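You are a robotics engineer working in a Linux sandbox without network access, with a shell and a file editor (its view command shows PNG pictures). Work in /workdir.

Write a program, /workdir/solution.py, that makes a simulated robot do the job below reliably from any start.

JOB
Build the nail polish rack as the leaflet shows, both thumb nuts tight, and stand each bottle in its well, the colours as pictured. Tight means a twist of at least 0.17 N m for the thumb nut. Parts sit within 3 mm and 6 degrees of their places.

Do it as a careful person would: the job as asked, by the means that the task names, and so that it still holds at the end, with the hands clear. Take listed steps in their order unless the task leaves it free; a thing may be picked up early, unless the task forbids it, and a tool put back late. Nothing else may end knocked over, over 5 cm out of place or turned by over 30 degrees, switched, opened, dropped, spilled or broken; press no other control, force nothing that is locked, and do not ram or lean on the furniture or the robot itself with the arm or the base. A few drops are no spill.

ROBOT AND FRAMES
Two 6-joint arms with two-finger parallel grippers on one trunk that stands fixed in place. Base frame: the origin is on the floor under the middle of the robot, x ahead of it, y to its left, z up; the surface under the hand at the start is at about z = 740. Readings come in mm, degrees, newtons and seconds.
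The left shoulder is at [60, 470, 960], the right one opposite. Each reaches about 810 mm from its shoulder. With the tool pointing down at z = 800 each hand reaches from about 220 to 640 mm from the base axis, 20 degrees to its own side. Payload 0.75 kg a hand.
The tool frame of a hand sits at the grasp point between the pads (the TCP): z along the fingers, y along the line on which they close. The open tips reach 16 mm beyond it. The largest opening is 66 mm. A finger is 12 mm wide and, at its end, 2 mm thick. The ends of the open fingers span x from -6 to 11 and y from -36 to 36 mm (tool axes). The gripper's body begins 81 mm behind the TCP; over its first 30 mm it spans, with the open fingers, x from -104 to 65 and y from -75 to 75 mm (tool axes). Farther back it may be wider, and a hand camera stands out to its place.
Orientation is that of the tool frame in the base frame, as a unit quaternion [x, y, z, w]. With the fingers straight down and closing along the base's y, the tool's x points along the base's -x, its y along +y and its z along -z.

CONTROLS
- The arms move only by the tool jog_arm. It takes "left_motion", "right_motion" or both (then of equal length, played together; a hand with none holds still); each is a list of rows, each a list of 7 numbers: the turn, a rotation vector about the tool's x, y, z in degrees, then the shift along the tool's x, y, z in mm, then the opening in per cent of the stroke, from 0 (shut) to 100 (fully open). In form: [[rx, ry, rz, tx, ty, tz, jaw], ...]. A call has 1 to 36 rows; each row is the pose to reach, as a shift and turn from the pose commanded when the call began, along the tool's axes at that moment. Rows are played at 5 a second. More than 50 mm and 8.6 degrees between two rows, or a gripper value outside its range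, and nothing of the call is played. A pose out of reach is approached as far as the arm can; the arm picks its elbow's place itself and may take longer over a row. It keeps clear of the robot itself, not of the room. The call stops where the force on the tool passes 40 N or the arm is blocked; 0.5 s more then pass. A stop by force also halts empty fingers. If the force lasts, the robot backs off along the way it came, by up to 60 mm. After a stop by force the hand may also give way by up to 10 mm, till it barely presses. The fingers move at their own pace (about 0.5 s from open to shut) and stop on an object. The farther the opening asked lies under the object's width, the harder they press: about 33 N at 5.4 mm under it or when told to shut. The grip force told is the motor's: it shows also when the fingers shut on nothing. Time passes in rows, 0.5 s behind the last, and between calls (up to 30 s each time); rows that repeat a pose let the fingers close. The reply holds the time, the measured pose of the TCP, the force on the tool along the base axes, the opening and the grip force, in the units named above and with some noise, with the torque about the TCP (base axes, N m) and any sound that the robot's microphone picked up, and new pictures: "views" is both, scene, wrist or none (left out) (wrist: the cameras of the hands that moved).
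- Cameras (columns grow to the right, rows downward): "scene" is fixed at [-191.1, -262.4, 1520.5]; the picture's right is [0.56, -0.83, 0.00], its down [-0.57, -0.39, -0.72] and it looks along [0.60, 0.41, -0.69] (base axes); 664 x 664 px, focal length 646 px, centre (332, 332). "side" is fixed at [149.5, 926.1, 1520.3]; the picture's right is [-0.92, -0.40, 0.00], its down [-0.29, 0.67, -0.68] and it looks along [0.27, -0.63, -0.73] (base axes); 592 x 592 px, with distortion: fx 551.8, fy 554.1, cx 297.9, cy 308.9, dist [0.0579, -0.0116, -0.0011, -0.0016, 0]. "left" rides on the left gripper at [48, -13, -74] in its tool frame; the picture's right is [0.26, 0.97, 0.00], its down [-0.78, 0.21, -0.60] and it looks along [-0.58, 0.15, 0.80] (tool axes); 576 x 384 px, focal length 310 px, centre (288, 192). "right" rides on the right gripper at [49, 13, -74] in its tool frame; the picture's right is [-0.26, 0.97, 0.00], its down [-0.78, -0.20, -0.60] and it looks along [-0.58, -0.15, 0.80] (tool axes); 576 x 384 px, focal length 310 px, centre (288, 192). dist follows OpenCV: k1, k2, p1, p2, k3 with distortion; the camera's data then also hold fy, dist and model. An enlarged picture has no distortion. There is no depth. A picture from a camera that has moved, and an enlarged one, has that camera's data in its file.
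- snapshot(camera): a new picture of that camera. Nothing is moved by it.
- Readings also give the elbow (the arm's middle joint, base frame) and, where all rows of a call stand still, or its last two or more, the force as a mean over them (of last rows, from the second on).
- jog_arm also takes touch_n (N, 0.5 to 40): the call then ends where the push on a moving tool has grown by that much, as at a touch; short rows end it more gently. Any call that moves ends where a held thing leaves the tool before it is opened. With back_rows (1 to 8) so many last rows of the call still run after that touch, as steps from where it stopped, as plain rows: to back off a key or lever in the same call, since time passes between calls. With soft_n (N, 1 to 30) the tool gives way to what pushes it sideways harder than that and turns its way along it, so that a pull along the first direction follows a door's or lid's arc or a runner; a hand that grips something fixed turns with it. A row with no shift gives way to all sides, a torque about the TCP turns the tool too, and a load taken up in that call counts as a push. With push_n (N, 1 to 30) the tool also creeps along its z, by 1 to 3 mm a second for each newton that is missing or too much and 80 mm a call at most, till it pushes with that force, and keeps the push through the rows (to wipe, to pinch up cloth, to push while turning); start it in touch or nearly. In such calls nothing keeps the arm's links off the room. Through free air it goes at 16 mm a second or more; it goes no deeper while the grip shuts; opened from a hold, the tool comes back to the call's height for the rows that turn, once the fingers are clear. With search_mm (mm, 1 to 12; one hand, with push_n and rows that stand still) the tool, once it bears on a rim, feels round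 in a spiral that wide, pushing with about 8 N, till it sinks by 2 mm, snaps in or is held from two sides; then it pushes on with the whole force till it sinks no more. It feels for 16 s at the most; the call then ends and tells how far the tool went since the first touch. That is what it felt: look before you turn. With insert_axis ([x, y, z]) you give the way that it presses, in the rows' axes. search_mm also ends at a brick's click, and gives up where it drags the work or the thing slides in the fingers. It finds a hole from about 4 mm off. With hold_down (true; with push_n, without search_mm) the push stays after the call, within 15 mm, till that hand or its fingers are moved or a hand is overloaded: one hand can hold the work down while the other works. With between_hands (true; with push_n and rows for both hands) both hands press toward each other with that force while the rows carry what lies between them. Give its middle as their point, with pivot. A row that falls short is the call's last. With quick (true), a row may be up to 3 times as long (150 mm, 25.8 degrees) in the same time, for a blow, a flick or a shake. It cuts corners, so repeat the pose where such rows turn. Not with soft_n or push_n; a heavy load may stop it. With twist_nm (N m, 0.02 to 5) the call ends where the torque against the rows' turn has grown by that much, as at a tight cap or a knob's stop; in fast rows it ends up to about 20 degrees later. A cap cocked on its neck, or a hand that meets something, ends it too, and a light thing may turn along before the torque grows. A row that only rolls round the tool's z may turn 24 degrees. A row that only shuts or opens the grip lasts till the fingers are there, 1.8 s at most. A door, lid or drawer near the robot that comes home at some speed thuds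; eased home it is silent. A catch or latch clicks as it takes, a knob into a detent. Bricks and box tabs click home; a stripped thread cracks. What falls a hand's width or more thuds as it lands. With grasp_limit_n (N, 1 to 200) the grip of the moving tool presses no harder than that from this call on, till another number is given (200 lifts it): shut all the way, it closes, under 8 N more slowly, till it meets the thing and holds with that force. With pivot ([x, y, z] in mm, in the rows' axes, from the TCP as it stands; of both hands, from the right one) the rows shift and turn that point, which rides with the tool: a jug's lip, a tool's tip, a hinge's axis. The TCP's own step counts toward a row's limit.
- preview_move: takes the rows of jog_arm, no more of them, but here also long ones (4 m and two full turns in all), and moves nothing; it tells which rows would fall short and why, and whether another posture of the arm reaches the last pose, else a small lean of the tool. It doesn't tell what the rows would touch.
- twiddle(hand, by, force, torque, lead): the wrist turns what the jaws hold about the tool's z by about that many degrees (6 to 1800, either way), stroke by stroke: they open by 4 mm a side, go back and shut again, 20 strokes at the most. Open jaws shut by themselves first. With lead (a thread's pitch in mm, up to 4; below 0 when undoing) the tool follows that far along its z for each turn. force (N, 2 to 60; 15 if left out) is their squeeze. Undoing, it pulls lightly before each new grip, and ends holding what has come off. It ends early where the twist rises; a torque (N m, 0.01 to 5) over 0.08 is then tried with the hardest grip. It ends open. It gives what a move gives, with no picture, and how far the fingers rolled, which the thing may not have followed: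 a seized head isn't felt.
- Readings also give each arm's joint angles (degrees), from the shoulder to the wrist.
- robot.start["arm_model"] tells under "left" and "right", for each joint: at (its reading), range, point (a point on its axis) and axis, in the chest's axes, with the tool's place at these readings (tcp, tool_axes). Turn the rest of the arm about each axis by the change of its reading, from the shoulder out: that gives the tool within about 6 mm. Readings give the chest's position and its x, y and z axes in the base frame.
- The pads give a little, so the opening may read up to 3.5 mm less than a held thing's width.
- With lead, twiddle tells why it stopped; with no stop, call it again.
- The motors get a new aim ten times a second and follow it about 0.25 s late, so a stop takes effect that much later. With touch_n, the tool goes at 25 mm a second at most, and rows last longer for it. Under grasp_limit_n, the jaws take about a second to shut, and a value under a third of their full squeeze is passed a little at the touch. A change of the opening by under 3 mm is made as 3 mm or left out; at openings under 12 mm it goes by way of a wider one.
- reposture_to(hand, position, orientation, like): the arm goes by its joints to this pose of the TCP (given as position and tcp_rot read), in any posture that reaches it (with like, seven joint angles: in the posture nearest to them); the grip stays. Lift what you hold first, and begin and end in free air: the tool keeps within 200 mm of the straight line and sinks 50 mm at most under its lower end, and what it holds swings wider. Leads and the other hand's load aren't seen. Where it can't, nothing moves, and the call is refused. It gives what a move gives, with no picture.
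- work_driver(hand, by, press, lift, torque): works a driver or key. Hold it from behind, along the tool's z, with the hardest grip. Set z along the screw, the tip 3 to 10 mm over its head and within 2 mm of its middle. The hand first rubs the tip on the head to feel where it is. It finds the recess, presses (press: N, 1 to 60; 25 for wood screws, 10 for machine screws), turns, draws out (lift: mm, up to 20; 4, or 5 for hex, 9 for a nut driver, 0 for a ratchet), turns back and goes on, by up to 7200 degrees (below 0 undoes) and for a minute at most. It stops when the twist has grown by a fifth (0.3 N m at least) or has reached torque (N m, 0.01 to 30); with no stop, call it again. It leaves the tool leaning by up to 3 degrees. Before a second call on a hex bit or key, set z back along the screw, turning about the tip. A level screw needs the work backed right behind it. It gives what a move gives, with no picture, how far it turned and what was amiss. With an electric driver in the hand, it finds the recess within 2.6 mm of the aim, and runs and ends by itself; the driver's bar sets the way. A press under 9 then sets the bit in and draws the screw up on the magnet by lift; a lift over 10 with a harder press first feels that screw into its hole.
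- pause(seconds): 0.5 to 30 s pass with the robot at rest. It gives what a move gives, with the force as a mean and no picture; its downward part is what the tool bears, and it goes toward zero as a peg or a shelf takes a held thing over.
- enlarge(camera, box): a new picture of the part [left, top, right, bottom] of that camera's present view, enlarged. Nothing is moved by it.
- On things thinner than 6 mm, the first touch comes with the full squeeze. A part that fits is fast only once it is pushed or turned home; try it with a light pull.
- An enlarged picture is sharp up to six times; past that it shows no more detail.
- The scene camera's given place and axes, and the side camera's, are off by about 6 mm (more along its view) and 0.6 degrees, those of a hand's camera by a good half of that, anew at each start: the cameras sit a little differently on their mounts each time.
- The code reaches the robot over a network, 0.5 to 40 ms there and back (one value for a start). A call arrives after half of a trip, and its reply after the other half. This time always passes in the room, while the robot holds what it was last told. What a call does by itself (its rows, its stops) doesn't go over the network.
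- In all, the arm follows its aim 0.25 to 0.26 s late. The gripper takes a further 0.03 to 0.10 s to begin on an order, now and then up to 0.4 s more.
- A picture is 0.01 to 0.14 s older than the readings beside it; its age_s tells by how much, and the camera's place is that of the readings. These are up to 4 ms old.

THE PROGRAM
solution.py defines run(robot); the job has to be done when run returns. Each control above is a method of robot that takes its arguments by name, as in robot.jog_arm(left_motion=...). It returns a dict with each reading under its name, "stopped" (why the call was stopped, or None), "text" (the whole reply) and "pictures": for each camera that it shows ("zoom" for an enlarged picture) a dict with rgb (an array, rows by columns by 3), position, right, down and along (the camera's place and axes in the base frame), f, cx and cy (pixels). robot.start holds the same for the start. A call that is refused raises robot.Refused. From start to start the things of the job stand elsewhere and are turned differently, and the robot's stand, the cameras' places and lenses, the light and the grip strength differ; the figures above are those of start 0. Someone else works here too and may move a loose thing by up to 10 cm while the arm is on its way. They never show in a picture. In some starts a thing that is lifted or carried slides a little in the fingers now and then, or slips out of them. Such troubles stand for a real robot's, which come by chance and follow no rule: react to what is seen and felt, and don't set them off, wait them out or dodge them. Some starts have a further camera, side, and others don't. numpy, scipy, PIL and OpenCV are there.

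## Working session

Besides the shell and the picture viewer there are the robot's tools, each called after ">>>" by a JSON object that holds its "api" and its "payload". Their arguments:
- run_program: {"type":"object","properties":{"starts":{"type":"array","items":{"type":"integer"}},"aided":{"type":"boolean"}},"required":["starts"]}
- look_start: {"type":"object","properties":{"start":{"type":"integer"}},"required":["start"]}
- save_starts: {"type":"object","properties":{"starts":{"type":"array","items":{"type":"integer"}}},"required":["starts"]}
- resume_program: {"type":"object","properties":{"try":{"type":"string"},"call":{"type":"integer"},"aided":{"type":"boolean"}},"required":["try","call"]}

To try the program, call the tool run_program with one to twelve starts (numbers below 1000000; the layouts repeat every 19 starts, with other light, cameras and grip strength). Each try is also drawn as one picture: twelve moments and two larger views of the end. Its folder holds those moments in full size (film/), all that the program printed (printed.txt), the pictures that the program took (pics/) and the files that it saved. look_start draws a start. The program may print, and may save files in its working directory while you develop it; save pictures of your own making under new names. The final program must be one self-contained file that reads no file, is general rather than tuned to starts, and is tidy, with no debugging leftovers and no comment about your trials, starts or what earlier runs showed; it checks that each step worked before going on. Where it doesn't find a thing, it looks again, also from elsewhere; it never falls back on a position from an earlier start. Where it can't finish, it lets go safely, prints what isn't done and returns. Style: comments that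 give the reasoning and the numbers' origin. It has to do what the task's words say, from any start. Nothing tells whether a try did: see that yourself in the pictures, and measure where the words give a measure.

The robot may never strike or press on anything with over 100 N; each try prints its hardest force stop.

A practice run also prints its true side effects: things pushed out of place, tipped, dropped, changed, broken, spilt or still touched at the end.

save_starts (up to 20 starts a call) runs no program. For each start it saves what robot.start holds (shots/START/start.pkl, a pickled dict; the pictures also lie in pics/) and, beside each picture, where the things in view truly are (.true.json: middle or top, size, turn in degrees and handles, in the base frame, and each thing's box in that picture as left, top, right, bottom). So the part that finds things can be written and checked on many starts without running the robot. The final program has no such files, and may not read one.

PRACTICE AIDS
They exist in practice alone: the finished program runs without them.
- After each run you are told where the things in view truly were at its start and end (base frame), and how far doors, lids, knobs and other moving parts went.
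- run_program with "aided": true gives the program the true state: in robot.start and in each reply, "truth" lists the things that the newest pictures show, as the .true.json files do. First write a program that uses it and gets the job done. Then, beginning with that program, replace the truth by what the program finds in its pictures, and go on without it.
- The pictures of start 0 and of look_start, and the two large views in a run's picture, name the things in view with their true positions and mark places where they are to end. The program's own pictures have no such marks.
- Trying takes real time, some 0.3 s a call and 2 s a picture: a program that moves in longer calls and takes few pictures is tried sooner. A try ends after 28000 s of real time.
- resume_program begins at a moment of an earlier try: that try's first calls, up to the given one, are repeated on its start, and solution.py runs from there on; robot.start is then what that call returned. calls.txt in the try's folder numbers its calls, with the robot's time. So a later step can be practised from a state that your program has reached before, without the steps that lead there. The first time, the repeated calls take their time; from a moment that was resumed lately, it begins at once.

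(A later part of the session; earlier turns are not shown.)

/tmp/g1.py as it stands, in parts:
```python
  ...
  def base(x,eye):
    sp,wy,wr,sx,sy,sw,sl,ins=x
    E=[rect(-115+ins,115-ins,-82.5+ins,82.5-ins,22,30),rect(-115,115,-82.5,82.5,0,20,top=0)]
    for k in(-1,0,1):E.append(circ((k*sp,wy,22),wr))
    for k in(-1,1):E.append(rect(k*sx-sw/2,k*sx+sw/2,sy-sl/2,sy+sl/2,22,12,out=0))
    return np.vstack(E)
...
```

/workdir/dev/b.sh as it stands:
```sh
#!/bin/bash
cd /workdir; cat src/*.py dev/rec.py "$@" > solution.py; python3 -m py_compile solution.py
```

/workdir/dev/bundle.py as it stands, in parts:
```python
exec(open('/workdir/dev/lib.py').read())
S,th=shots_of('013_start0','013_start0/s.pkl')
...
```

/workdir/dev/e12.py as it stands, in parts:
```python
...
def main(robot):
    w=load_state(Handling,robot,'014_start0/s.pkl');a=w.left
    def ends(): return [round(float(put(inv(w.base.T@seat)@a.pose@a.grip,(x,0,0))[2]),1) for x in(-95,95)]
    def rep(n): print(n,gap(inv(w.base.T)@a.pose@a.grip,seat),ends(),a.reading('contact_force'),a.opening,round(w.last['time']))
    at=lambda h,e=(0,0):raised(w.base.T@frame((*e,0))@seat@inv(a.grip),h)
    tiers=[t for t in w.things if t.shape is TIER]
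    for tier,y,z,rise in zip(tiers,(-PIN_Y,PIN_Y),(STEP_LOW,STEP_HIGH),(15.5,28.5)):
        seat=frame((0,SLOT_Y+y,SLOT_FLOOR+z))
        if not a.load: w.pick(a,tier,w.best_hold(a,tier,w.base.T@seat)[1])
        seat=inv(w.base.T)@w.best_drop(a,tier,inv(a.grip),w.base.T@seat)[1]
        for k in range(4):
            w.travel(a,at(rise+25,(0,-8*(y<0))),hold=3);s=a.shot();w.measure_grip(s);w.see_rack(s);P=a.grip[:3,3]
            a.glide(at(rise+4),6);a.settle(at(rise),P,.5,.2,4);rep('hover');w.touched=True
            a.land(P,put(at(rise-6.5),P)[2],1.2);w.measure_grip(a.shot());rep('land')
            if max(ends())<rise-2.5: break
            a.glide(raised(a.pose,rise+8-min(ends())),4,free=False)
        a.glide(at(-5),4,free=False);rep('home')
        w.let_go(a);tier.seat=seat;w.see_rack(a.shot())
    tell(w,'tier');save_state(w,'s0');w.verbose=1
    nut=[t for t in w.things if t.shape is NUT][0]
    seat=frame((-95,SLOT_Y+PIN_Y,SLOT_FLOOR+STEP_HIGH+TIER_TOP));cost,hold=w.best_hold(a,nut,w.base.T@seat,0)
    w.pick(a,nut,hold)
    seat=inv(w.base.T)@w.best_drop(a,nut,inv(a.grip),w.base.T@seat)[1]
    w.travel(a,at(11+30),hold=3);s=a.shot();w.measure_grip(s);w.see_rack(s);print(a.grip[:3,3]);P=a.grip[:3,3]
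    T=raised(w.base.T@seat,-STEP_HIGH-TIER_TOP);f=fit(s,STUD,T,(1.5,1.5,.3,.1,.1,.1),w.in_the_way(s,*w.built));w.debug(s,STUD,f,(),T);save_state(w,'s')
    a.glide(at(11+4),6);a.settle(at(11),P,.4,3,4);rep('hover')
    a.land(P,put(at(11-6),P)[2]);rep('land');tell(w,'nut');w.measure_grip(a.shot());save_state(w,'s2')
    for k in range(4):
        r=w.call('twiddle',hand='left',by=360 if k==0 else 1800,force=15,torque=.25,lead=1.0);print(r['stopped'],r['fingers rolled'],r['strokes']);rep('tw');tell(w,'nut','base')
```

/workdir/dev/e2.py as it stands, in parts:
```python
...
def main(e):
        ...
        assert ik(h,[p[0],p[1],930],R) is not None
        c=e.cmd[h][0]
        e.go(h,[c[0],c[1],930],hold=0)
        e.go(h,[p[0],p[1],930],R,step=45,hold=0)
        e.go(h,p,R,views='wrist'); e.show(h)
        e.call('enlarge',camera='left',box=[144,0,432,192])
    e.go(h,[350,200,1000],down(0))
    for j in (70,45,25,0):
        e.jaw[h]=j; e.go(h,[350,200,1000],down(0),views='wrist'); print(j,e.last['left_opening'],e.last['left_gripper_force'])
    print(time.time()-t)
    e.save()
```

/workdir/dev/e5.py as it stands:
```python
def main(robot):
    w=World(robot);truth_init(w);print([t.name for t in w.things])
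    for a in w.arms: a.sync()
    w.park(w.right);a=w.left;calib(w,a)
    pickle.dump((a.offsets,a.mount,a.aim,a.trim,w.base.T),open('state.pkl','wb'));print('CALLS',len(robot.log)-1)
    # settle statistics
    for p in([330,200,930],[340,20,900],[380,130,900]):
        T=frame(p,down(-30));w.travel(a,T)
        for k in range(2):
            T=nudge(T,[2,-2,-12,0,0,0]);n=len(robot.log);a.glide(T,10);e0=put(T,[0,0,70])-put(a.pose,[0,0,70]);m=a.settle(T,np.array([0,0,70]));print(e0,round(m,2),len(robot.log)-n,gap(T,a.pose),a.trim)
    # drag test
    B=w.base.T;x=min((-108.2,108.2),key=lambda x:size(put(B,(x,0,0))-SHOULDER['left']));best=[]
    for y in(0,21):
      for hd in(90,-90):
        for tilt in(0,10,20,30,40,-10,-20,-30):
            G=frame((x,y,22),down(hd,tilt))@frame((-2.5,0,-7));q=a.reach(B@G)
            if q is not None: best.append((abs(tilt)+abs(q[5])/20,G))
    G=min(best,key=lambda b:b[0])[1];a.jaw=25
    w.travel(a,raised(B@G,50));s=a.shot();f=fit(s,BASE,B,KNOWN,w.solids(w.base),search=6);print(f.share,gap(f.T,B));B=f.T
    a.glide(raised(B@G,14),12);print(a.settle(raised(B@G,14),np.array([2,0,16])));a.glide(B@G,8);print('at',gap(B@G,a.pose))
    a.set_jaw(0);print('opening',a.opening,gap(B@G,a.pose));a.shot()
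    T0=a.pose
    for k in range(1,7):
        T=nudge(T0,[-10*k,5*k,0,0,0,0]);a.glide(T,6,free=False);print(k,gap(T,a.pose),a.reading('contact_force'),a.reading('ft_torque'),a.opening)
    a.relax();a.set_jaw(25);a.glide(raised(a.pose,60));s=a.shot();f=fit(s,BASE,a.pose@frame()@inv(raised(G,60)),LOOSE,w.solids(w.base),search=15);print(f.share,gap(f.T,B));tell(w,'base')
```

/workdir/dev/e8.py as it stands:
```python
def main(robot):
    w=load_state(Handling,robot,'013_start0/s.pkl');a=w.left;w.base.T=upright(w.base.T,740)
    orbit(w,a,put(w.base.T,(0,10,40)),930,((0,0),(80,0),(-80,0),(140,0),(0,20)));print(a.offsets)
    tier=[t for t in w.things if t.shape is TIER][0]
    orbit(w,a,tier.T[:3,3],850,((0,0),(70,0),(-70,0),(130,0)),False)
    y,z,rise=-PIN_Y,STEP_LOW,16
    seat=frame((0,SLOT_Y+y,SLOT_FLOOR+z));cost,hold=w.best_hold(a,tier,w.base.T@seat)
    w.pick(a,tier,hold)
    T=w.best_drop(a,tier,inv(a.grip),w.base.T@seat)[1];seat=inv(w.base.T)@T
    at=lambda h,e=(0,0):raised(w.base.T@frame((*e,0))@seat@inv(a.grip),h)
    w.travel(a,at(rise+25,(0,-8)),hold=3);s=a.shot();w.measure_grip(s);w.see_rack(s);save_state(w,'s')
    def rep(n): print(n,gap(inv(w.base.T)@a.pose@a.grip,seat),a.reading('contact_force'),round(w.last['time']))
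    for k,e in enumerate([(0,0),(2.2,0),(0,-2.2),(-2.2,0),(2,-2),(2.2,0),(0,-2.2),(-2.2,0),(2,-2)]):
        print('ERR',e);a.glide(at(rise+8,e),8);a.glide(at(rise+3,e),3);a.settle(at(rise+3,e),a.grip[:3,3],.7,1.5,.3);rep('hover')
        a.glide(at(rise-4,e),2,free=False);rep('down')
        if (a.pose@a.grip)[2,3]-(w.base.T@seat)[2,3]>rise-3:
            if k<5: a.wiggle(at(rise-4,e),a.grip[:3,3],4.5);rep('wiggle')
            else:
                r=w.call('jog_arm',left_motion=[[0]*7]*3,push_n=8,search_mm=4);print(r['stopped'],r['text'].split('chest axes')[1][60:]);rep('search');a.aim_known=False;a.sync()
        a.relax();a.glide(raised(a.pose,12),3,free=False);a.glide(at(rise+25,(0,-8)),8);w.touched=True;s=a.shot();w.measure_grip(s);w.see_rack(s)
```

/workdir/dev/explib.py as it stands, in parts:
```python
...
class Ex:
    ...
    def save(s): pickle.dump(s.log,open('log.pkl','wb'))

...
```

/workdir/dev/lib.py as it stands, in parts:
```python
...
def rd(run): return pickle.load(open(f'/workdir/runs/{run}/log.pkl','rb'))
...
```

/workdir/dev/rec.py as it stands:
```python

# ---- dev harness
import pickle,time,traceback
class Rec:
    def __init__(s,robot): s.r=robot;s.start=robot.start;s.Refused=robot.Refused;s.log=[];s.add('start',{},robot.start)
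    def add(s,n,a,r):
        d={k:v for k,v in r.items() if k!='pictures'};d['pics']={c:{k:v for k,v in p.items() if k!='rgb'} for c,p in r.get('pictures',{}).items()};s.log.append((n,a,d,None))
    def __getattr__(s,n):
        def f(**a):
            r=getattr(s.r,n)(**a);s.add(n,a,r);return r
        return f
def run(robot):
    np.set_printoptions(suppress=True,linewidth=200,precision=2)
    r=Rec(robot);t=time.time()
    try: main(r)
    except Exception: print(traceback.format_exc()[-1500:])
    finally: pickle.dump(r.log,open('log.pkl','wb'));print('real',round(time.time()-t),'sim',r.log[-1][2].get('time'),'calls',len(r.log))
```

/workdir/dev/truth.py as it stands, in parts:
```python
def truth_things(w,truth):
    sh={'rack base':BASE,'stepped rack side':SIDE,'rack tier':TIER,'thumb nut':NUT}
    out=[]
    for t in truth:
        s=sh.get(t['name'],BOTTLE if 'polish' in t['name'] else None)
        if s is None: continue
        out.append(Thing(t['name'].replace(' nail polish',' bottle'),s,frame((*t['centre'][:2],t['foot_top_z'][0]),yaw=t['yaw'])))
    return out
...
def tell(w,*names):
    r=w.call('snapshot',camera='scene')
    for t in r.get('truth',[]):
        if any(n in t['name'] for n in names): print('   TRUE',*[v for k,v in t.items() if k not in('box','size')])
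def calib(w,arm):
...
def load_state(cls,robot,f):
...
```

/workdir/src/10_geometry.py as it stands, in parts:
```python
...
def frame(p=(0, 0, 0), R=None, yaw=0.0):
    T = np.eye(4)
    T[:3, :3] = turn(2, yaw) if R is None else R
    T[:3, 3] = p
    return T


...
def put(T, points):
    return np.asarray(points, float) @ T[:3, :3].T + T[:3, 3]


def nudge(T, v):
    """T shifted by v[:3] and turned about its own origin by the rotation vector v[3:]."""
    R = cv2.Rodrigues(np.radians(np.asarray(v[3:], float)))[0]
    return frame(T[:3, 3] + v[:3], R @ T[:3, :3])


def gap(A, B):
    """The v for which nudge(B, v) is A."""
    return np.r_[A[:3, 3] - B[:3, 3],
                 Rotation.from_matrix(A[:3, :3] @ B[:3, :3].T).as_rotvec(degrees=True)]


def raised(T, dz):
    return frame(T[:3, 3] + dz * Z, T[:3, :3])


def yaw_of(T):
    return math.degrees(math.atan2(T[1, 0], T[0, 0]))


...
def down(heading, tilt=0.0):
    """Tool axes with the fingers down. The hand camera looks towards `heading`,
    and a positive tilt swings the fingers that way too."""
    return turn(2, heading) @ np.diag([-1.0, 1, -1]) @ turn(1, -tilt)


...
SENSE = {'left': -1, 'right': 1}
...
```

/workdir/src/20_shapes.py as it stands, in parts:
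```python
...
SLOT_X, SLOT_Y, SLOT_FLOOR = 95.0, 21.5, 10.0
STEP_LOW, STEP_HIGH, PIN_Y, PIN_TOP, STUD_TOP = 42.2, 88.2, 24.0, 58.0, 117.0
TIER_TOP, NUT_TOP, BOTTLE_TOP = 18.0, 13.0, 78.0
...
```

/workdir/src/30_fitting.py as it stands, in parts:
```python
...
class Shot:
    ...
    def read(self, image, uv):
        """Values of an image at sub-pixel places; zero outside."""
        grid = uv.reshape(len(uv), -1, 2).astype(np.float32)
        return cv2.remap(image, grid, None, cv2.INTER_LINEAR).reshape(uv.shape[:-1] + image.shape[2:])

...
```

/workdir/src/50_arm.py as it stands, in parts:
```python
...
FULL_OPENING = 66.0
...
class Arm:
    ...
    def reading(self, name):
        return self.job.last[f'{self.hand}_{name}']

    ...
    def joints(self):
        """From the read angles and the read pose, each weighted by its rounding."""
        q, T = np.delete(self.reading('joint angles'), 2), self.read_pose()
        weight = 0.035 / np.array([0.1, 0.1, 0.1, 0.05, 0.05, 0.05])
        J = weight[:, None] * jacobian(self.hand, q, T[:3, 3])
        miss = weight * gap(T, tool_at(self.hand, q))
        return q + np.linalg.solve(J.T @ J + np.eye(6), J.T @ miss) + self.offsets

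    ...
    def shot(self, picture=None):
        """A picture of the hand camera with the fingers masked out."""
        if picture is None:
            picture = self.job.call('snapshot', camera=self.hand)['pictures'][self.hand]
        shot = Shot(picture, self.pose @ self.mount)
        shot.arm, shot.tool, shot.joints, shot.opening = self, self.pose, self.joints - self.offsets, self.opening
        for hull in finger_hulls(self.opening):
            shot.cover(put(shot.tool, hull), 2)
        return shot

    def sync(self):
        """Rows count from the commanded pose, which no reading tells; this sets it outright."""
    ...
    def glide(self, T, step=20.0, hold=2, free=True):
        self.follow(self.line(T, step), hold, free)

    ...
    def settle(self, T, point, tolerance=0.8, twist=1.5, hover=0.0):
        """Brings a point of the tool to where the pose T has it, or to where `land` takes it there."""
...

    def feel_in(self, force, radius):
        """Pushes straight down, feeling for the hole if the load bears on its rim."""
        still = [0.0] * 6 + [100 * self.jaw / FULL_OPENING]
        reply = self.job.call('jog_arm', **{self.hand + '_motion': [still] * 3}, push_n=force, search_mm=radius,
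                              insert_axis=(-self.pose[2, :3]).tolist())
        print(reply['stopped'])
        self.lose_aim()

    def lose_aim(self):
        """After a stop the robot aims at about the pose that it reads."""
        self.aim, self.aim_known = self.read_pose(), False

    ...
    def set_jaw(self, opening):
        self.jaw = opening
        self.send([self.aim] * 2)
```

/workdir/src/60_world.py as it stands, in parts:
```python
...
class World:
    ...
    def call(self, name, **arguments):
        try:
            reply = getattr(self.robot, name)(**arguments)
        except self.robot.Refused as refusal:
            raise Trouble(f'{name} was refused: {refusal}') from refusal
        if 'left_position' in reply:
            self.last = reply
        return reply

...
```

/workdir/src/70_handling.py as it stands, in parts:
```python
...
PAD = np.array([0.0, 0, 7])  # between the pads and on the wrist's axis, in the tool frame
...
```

```bash
cd /workdir; cat > /tmp/a.py <<'E'
exec(open('/workdir/dev/lib.py').read())
L=rd('020_start0')
for n,a,d,_ in L[-12:]:
    if 'left_position' in d: print(n,d['left_position'],d['left_joint angles'],d['left_ft_torque'],d['left_gripper_force'],d['text'].split('chest axes')[1][50:].replace('\n','|'))
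E
python3 /tmp/a.py
cat > dev/e13.py <<'E'
def main(robot):
    w=load_state(Handling,robot,'020_start0/s2.pkl');a=w.left
    S=w.base.T@frame((-95,SLOT_Y+PIN_Y,SLOT_FLOOR+STEP_HIGH+TIER_TOP));S=nudge(S,[-.5,.4,0,0,0,0])
    def rep(n): print(n,put(a.pose,[0,0,16])-S[:3,3],gap(a.pose,T)[3:5],a.joints[5].round(),a.reading('ft_torque'),a.opening,round(w.last['time']))
    T=frame(S[:3,3]+(0,0,16+3),down(yaw_of(a.pose)+180))
    rep('start')
    def tw(**k):
        r=w.call('twiddle',hand='left',**k);print(k,r['stopped'],r['fingers rolled'],r['strokes']);rep('tw');tell(w,'nut');a.lose_aim();a.jaw=a.opening;return r
    def again():
        a.jaw=36;a.sync();a.glide(T,6);a.settle(T,PAD,.6,5);rep('re')
    tw(by=200,force=15,torque=.08,lead=1.0);a.load=a.grip=None
    for k in range(5):
        again()
        if tw(by=900,force=15,torque=.08)['stopped']: break
    for tq in(.12,.17,.25,.25,.32):
        again();tw(by=120,force=15,torque=tq)
    a.glide(raised(T,35),8,free=False);a.shot();tell(w,'base')
E
sed -i "s/        if any(n in t\['name'\] for n in names):/        if any(n in t['name'] for n in names) and not('nut' in t['name'] and t['centre'][2]<760):/" dev/truth.py; dev/b.sh dev/truth.py dev/e13.py
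```

```text
jog_arm [247.5, 50.3, 888.4] [66.6, 25.3, 0.0, 87.8, -1.8, 66.4, -1.1] [0.04, -0.01, 0.02] 32.8 0]]
jog_arm [247.5, 51.4, 880.4] [66.6, 26.3, 0.0, 87.8, -1.8, 66.3, -1.1] [-0.14, -0.03, -0.02] 33.4 0]]
twiddle [247.4, 50.5, 882.9] [66.7, 26.5, 0.0, 87.0, -1.8, 67.4, 0.2] [0.04, -0.02, 0.01] 0.1 0]]|fingers rolled: 360.0|strokes: 4
twiddle [248.2, 50.7, 883.0] [66.4, 26.4, 0.0, 87.0, -1.4, 67.3, -147.0] [-0.08, -0.04, -0.01] 0.1 0]]|fingers rolled: 1050.0|strokes: 7
twiddle [247.0, 51.8, 881.2] [66.7, 26.7, 0.0, 87.0, -2.0, 67.7, -72.8] [-0.12, -0.03, 0.0] 0.1 0]]|fingers rolled: 842.0|strokes: 7|stopped: the twist at the wrist rose to the torque asked for
twiddle [247.9, 50.4, 883.9] [66.8, 26.6, 0.0, 86.6, -2.3, 67.8, -47.3] [0.08, 0.04, 0.0] 24.9 0]]|fingers rolled: 29.0|strokes: 1|stopped: the grip shut on nothing
```

>>> {"api": "resume_program", "payload": {"try": "020_start0", "call": 169, "aided": true}}

```text
start 0: the program ran to its end; ended at 772 s after 66 calls; force stops 0; side effects: none; picture: runs/021_start0/film.png
truly, at the start (base frame, mm): rack base middle [346.0, 21.0, 751.0], turned 7.0 degrees; stepped rack side middle [362.0, 339.0, 804.0], turned -107.0 degrees; rack tier middle [432.0, 644.0, 749.0], turned 16.0 degrees; stepped rack side middle [342.0, 276.0, 804.0], turned -107.0 degrees; rack tier middle [461.0, 505.0, 749.0], turned -166.0 degrees; red nail polish middle [475.0, -173.0, 779.0], turned -106.0 degrees; pink nail polish middle [378.0, -121.0, 779.0], turned 0.0 degrees; white nail polish middle [237.0, 217.0, 779.0], turned 38.0 degrees; orange nail polish middle [336.0, -194.0, 779.0], turned 9.0 degrees; yellow nail polish middle [431.0, -241.0, 779.0], turned 22.0 degrees; green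 nail polish middle [595.0, -163.0, 779.0], turned 95.0 degrees; blue nail polish middle [458.0, -118.0, 779.0], turned 22.0 degrees; purple nail polish middle [538.0, -57.0, 779.0], turned 121.0 degrees; black nail polish middle [587.0, 47.0, 779.0], turned -43.0 degrees; thumb nut middle [398.0, 158.0, 746.0], turned 147.0 degrees; thumb nut middle [350.0, 159.0, 746.0], turned 74.0 degrees
truly, at the end (base frame, mm): rack base middle [347.0, 22.0, 751.0], turned 6.0 degrees; stepped rack side middle [439.0, 53.0, 808.0], turned 6.0 degrees; rack tier middle [347.0, 19.0, 801.0], turned 6.0 degrees; stepped rack side middle [250.0, 33.0, 808.0], turned 6.0 degrees; rack tier middle [341.0, 66.0, 847.0], turned -174.0 degrees; red nail polish middle [475.0, -173.0, 779.0], turned -106.0 degrees; pink nail polish middle [378.0, -121.0, 779.0], turned 0.0 degrees; white nail polish middle [237.0, 217.0, 779.0], turned 38.0 degrees; orange nail polish middle [336.0, -194.0, 779.0], turned 9.0 degrees; yellow nail polish middle [431.0, -241.0, 779.0], turned 22.0 degrees; green nail polish middle [595.0, -163.0, 779.0], turned 95.0 degrees; blue nail polish middle [458.0, -118.0, 779.0], turned 22.0 degrees; purple nail polish middle [538.0, -57.0, 779.0], turned 121.0 degrees; black nail polish middle [587.0, 47.0, 779.0], turned -43.0 degrees; thumb nut middle [247.0, 57.0, 862.0], turned -67.0 degrees; thumb nut middle [350.0, 159.0, 746.0], turned 74.0 degrees
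 0.22] -2.0 [-0.15, -0.04, 0.02] 23.6 345
{'by': 200, 'force': 15, 'torque': 0.08, 'lead': 1.0} None 200.0 3
tw [ 2.76 -0.62 15.64] [1.44 0.4 ] -21.0 [0.14, 0.06, -0.02] 57.8 368
   TRUE thumb nut [247.0, 55.0, 868.0] 112.0 0 [861.0, 874.0]
re [-0.29  0.42  1.92] [0.13 0.2 ] -2.0 [-0.1, -0.09, -0.02] 35.6 375
{'by': 900, 'force': 15, 'torque': 0.08} None 870.0 7
tw [0.68 1.8  1.13] [-0.08  0.29] -151.0 [0.13, 0.04, -0.01] 37.6 435
   TRUE thumb nut [247.0, 56.0, 866.0] -23.0 0 [859.0, 872.0]
re [0.14 0.48 2.25] [-0.09 -0.19] -2.0 [0.05, 0.0, 0.02] 37.6 466
{'by': 900, 'force': 15, 'torque': 0.08} None 631.0 6
tw [0.01 2.45 2.62] [ 0.45 -0.03] -164.0 [-0.1, -0.01, 0.01] 66.1 537
   TRUE thumb nut [247.0, 55.0, 864.0] 83.0 0 [857.0, 870.0]
re [-0.52 -0.06  3.32] [0.12 0.1 ] -2.0 [0.1, 0.04, 0.0] 36.0 570
{'by': 900, 'force': 15, 'torque': 0.08} the grip shut on nothing 458.0 4
tw [-2.64 -2.72  0.49] [-0.8  -0.54] -67.0 [-0.08, 0.05, -0.13] 46.8 627
   TRUE thumb nut [246.0, 63.0, 864.0] -54.0 4 [856.0, 871.0]
re [-0.04 -0.44  3.5 ] [ 0.05 -0.14] -2.0 [-0.04, -0.02, 0.0] 36.0 641
{'by': 120, 'force': 15, 'torque': 0.12} the twist at the wrist rose to the torque asked for 29.0 2
tw [ 0.37 -0.12  3.55] [-0.12  0.09] -8.0 [-0.06, -0.09, -0.05] 37.6 655
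   TRUE thumb nut [247.0, 57.0, 862.0] -59.0 0 [856.0, 869.0]
re [ 0.08 -0.35  3.87] [-0.05  0.01] -2.0 [-0.04, -0.07, 0.01] 37.6 658
{'by': 120, 'force': 15, 'torque': 0.17} the twist at the wrist rose to the torque asked for 12.0 2
tw [ 0.3  -0.35  3.89] [-0.07 -0.1 ] -14.0 [-0.12, -0.05, 0.01] 37.8 670
   TRUE thumb nut [247.0, 57.0, 862.0] -64.0 0 [856.0, 869.0]
re [-0.29  0.36  4.25] [0.16 0.1 ] -2.0 [-0.12, -0.08, 0.01] 34.7 675
{'by': 120, 'force': 15, 'torque': 0.25} None 120.0 2
tw [-2.47  0.73  3.08] [-0.02  0.34] -122.0 [0.09, -0.01, -0.01] 38.2 684
   TRUE thumb nut [247.0, 57.0, 862.0] -66.0 0 [856.0, 869.0]
re [ 0.57 -0.5   3.78] [-0.14 -0.11] -2.0 [0.05, 0.0, -0.01] 35.3 711
{'by': 120, 'force': 15, 'torque': 0.25} None 120.0 2
tw [-1.3   2.61  1.05] [0.08 0.23] -122.0 [0.08, 0.03, -0.01] 38.2 720
   TRUE thumb nut [247.0, 56.0, 862.0] -67.0 0 [856.0, 869.0]
re [ 0.19 -0.45  1.89] [-0.1  -0.02] -2.0 [-0.07, -0.05, -0.02] 35.3 746
{'by': 120, 'force': 15, 'torque': 0.32} None 120.0 2
tw [0.24 1.99 0.53] [-0.11  0.29] -122.0 [-0.04, -0.07, 0.01] 38.2 755
   TRUE thumb nut [247.0, 57.0, 862.0] -67.0 0 [856.0, 869.0]
   TRUE rack base [347.0, 22.0, 751.0] 6.0 0 [740.0, 762.0]
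real 705 sim None calls 67
```

```bash
cd /workdir; ls runs/021_start0/film runs/021_start0/pics; python3 - <<'E'
from PIL import Image
import glob,numpy as np
fs=sorted(glob.glob('/workdir/runs/021_start0/pics/*scene.png'))
ims=[np.array(Image.open(f).convert('RGB').crop((240,260,480,500)).resize((480,480),Image.BICUBIC)) for f in fs[1:7]]
Image.fromarray(np.vstack([np.hstack(ims[:3]),np.hstack(ims[3:])])).save('/tmp/m.png')
E
```

```text
runs/021_start0/film:
00_261s.png
01_289s.png
02_321s.png
03_368s.png
04_435s.png
05_460s.png
06_537s.png
07_627s.png
08_655s.png
09_684s.png
10_755s.png
11_772s.png

runs/021_start0/pics:
211_left.json
211_left.png
215_scene.json
215_scene.png
222_scene.json
222_scene.png
233_scene.json
233_scene.png
244_scene.json
244_scene.png
250_scene.json
250_scene.png
254_scene.json
254_scene.png
259_scene.json
259_scene.png
269_scene.json
269_scene.png
278_scene.json
278_scene.png
282_left.json
282_left.png
283_scene.json
283_scene.png
```

View /tmp/m.png

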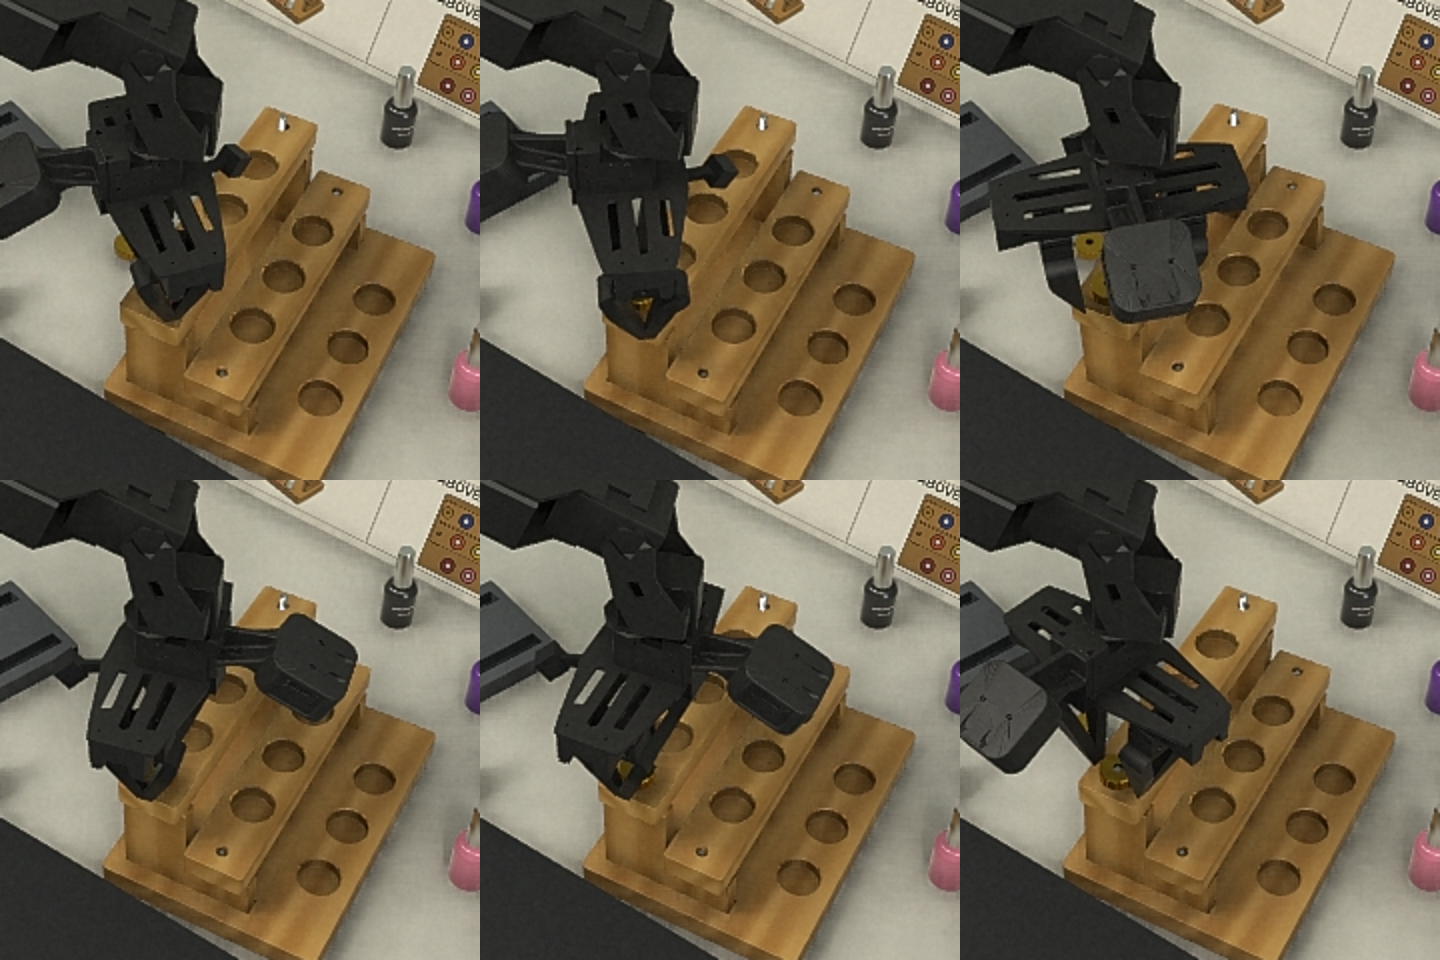

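```bash
cd /workdir; python3 - <<'E'
s=open('src/50_arm.py').read()
s=s.replace("    def feel_in(",'''    def roll(self, angle, step, **options):
        """Turns the last joint alone, `step` degrees a row; returns why it stopped early, if it did."""
        total, n = SENSE[self.hand] * angle, math.ceil(abs(angle) / step)
        rows = [[0, 0, total * min(k, n) / n, 0, 0, 0, 100 * self.jaw / FULL_OPENING] for k in range(1, n + 2)]
        stopped = self.job.call('jog_arm', **{self.hand + '_motion': rows}, **options)['stopped']
        self.aim = self.aim @ frame(yaw=total)
        if stopped:
            self.lose_aim()
        return stopped

    def feel_in(''')
open('src/50_arm.py','w').write(s)
E
cat > dev/e13.py <<'E'
def main(robot):
    w=load_state(Handling,robot,'020_start0/s2.pkl');a=w.left
    S=w.base.T@frame((-95,SLOT_Y+PIN_Y,SLOT_FLOOR+STEP_HIGH+TIER_TOP));S=nudge(S,[-.5,.4,0,0,0,0])
    def rep(n):
        r=w.call('snapshot',camera='scene') if n!='re' else {};t=[(t['yaw'],t['foot_top_z'][0],t['tilt']) for t in r.get('truth',[]) if 'nut' in t['name'] and t['centre'][2]>800 or 'base' in t['name']]
        print(n,(put(a.pose,[0,0,16])-S[:3,3]).round(1),a.joints[5].round(),a.reading('ft_torque')[2],a.opening,round(w.last['time']),t,w.last.get('sound',''))
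    def again(q6):
        a.set_jaw(34);a.roll(q6-a.joints[5],23);T=frame(S[:3,3]+(0,0,16+4),down(yaw_of(a.pose)+180));a.sync();a.settle(T,PAD,.8,5);rep('re');a.set_jaw(0)
    print(a.roll(-150,12));rep('first');a.load=a.grip=None
    for k in range(9):
        again(150);r=a.roll(-300,18,twist_nm=.08);rep('stroke')
        if r: print(r);break
    again(40)
    for k in range(14):
        a.roll(-5,2.5);rep('creep')
    print(w.last['text'].split('chest axes')[1][50:])
    a.set_jaw(34);a.glide(raised(a.pose,35),8,free=False);a.shot()
E
dev/b.sh dev/truth.py dev/e13.py
```

```text
(no output)
```

>>> {"api": "resume_program", "payload": {"try": "020_start0", "call": 169, "aided": true}}

```text
start 0: the program ran to its end; ended at 459 s after 79 calls; force stops 0; side effects: none; picture: runs/022_start0/film.png
truly, at the start (base frame, mm): rack base middle [346.0, 21.0, 751.0], turned 7.0 degrees; stepped rack side middle [362.0, 339.0, 804.0], turned -107.0 degrees; rack tier middle [432.0, 644.0, 749.0], turned 16.0 degrees; stepped rack side middle [342.0, 276.0, 804.0], turned -107.0 degrees; rack tier middle [461.0, 505.0, 749.0], turned -166.0 degrees; red nail polish middle [475.0, -173.0, 779.0], turned -106.0 degrees; pink nail polish middle [378.0, -121.0, 779.0], turned 0.0 degrees; white nail polish middle [237.0, 217.0, 779.0], turned 38.0 degrees; orange nail polish middle [336.0, -194.0, 779.0], turned 9.0 degrees; yellow nail polish middle [431.0, -241.0, 779.0], turned 22.0 degrees; green nail polish middle [595.0, -163.0, 779.0], turned 95.0 degrees; blue nail polish middle [458.0, -118.0, 779.0], turned 22.0 degrees; purple nail polish middle [538.0, -57.0, 779.0], turned 121.0 degrees; black nail polish middle [587.0, 47.0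, 779.0], turned -43.0 degrees; thumb nut middle [398.0, 158.0, 746.0], turned 147.0 degrees; thumb nut middle [350.0, 159.0, 746.0], turned 74.0 degrees
truly, at the end (base frame, mm): rack base middle [346.0, 21.0, 751.0], turned 6.0 degrees; stepped rack side middle [438.0, 52.0, 808.0], turned 6.0 degrees; rack tier middle [346.0, 18.0, 801.0], turned 6.0 degrees; stepped rack side middle [249.0, 32.0, 808.0], turned 6.0 degrees; rack tier middle [341.0, 65.0, 847.0], turned -174.0 degrees; red nail polish middle [475.0, -173.0, 779.0], turned -106.0 degrees; pink nail polish middle [378.0, -121.0, 779.0], turned 0.0 degrees; white nail polish middle [237.0, 217.0, 779.0], turned 38.0 degrees; orange nail polish middle [336.0, -194.0, 779.0], turned 9.0 degrees; yellow nail polish middle [431.0, -241.0, 779.0], turned 22.0 degrees; green nail polish middle [595.0, -163.0, 779.0], turned 95.0 degrees; blue nail polish middle [458.0, -118.0, 779.0], turned 22.0 degrees; purple nail polish middle [538.0, -57.0, 779.0], turned 121.0 degrees; black nail polish middle [587.0, 47.0, 779.0], turned -43.0 degrees; thumb nut middle [247.0, 56.0, 862.0], turned -79.0 degrees; thumb nut middle [350.0, 159.0, 746.0], turned 74.0 degrees
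None
first [1.3 0.5 9.4] -152.0 0.08 23.6 348 [(7.0, 740.0, 0), (162.0, 862.0, 1)] 
re [-0.4  0.1  3.6] 150.0 0.0 34.4 356 [] 
stroke [ 0.8 -1.3  3.7] -149.0 0.02 23.2 364 [(7.0, 740.0, 0), (-138.0, 861.0, 1)] 
re [-0.2 -0.5  4.1] 149.0 -0.03 34.2 370 [] 
stroke [0.5 0.1 4.2] -150.0 0.0 23.2 376 [(7.0, 740.0, 0), (-78.0, 861.0, 0)] 
re [0.1 0.3 4.5] 149.0 -0.01 34.2 380 [] 
stroke [ 0.6 -0.2  4.9] -149.0 0.03 23.2 389 [(7.0, 740.0, 0), (-17.0, 860.0, 0)] 
re [ 0.4 -0.1  5.2] 150.0 -0.05 34.4 394 [] 
stroke [ 0.5 -0.1  5.4] -149.0 0.06 23.2 401 [(7.0, 740.0, 0), (43.0, 859.0, 0)] 
re [0.4 0.3 5.4] 150.0 -0.06 34.4 406 [] 
stroke [ 0.6 -0.   5.6] -149.0 0.01 23.2 414 [(7.0, 740.0, 0), (104.0, 858.0, 0)] 
re [0.3 0.2 4.1] 150.0 0.01 34.4 420 [] 
stroke [0.5 0.4 3.6] -150.0 0.03 23.2 425 [(7.0, 740.0, 0), (164.0, 857.0, 0)] 
re [0.4 0.6 3.3] 150.0 0.0 34.4 429 [] 
stroke [0.6 0.6 3.1] -70.0 -0.13 23.2 434 [(7.0, 740.0, 0), (-58.0, 856.0, 0)] 
stopped in row 14 (left hand): the torque grew by the amount asked; the commanded pose is now the measured one
re [ 0.4 -0.1  3.5] 40.0 -0.05 34.2 438 [] 
creep [ 0.8 -0.5  3.5] 36.0 0.16 23.8 441 [(7.0, 740.0, 0), (-62.0, 856.0, 0)] 
creep [ 0.7 -0.6  3.5] 31.0 0.22 23.8 442 [(7.0, 740.0, 0), (-67.0, 856.0, 0)] 
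creep [ 1.1 -0.7  3.5] 26.0 0.18 23.8 443 [(7.0, 740.0, 0), (-67.0, 856.0, 0)] 
creep [ 1.1 -0.7  3.7] 21.0 0.11 23.6 444 [(7.0, 740.0, 0), (-67.0, 856.0, 0)] 
creep [ 1.4 -1.1  3.8] 16.0 0.1 23.4 446 [(7.0, 740.0, 0), (-68.0, 856.0, 0)] 
creep [ 1.1 -1.2  3.8] 11.0 0.22 23.2 447 [(7.0, 740.0, 0), (-69.0, 856.0, 0)] 
creep [ 1.1 -1.2  3.8] 6.0 0.32 23.2 448 [(7.0, 740.0, 0), (-72.0, 856.0, 0)] 
creep [ 1.  -1.3  3.9] 1.0 0.4 23.4 449 [(6.0, 740.0, 0), (-76.0, 856.0, 0)] 
creep [ 1.1 -1.5  4.2] -3.0 0.38 23.6 450 [(6.0, 740.0, 0), (-78.0, 856.0, 0)] 
creep [ 0.9 -1.7  4.2] -9.0 0.29 23.8 451 [(6.0, 740.0, 0), (-79.0, 856.0, 0)] 
creep [ 0.7 -1.8  4.3] -14.0 0.22 23.8 453 [(6.0, 740.0, 0), (-79.0, 856.0, 0)] 
creep [ 0.4 -1.8  4.2] -19.0 0.18 23.8 454 [(6.0, 740.0, 0), (-79.0, 856.0, 0)] 
creep [ 0.1 -1.9  4.2] -25.0 0.15 23.4 455 [(6.0, 740.0, 0), (-79.0, 856.0, 0)] 
creep [-0.1 -2.   4.3] -29.0 0.26 23.2 456 [(6.0, 740.0, 0), (-79.0, 856.0, 0)] 
0]]
real 262 sim None calls 80
```

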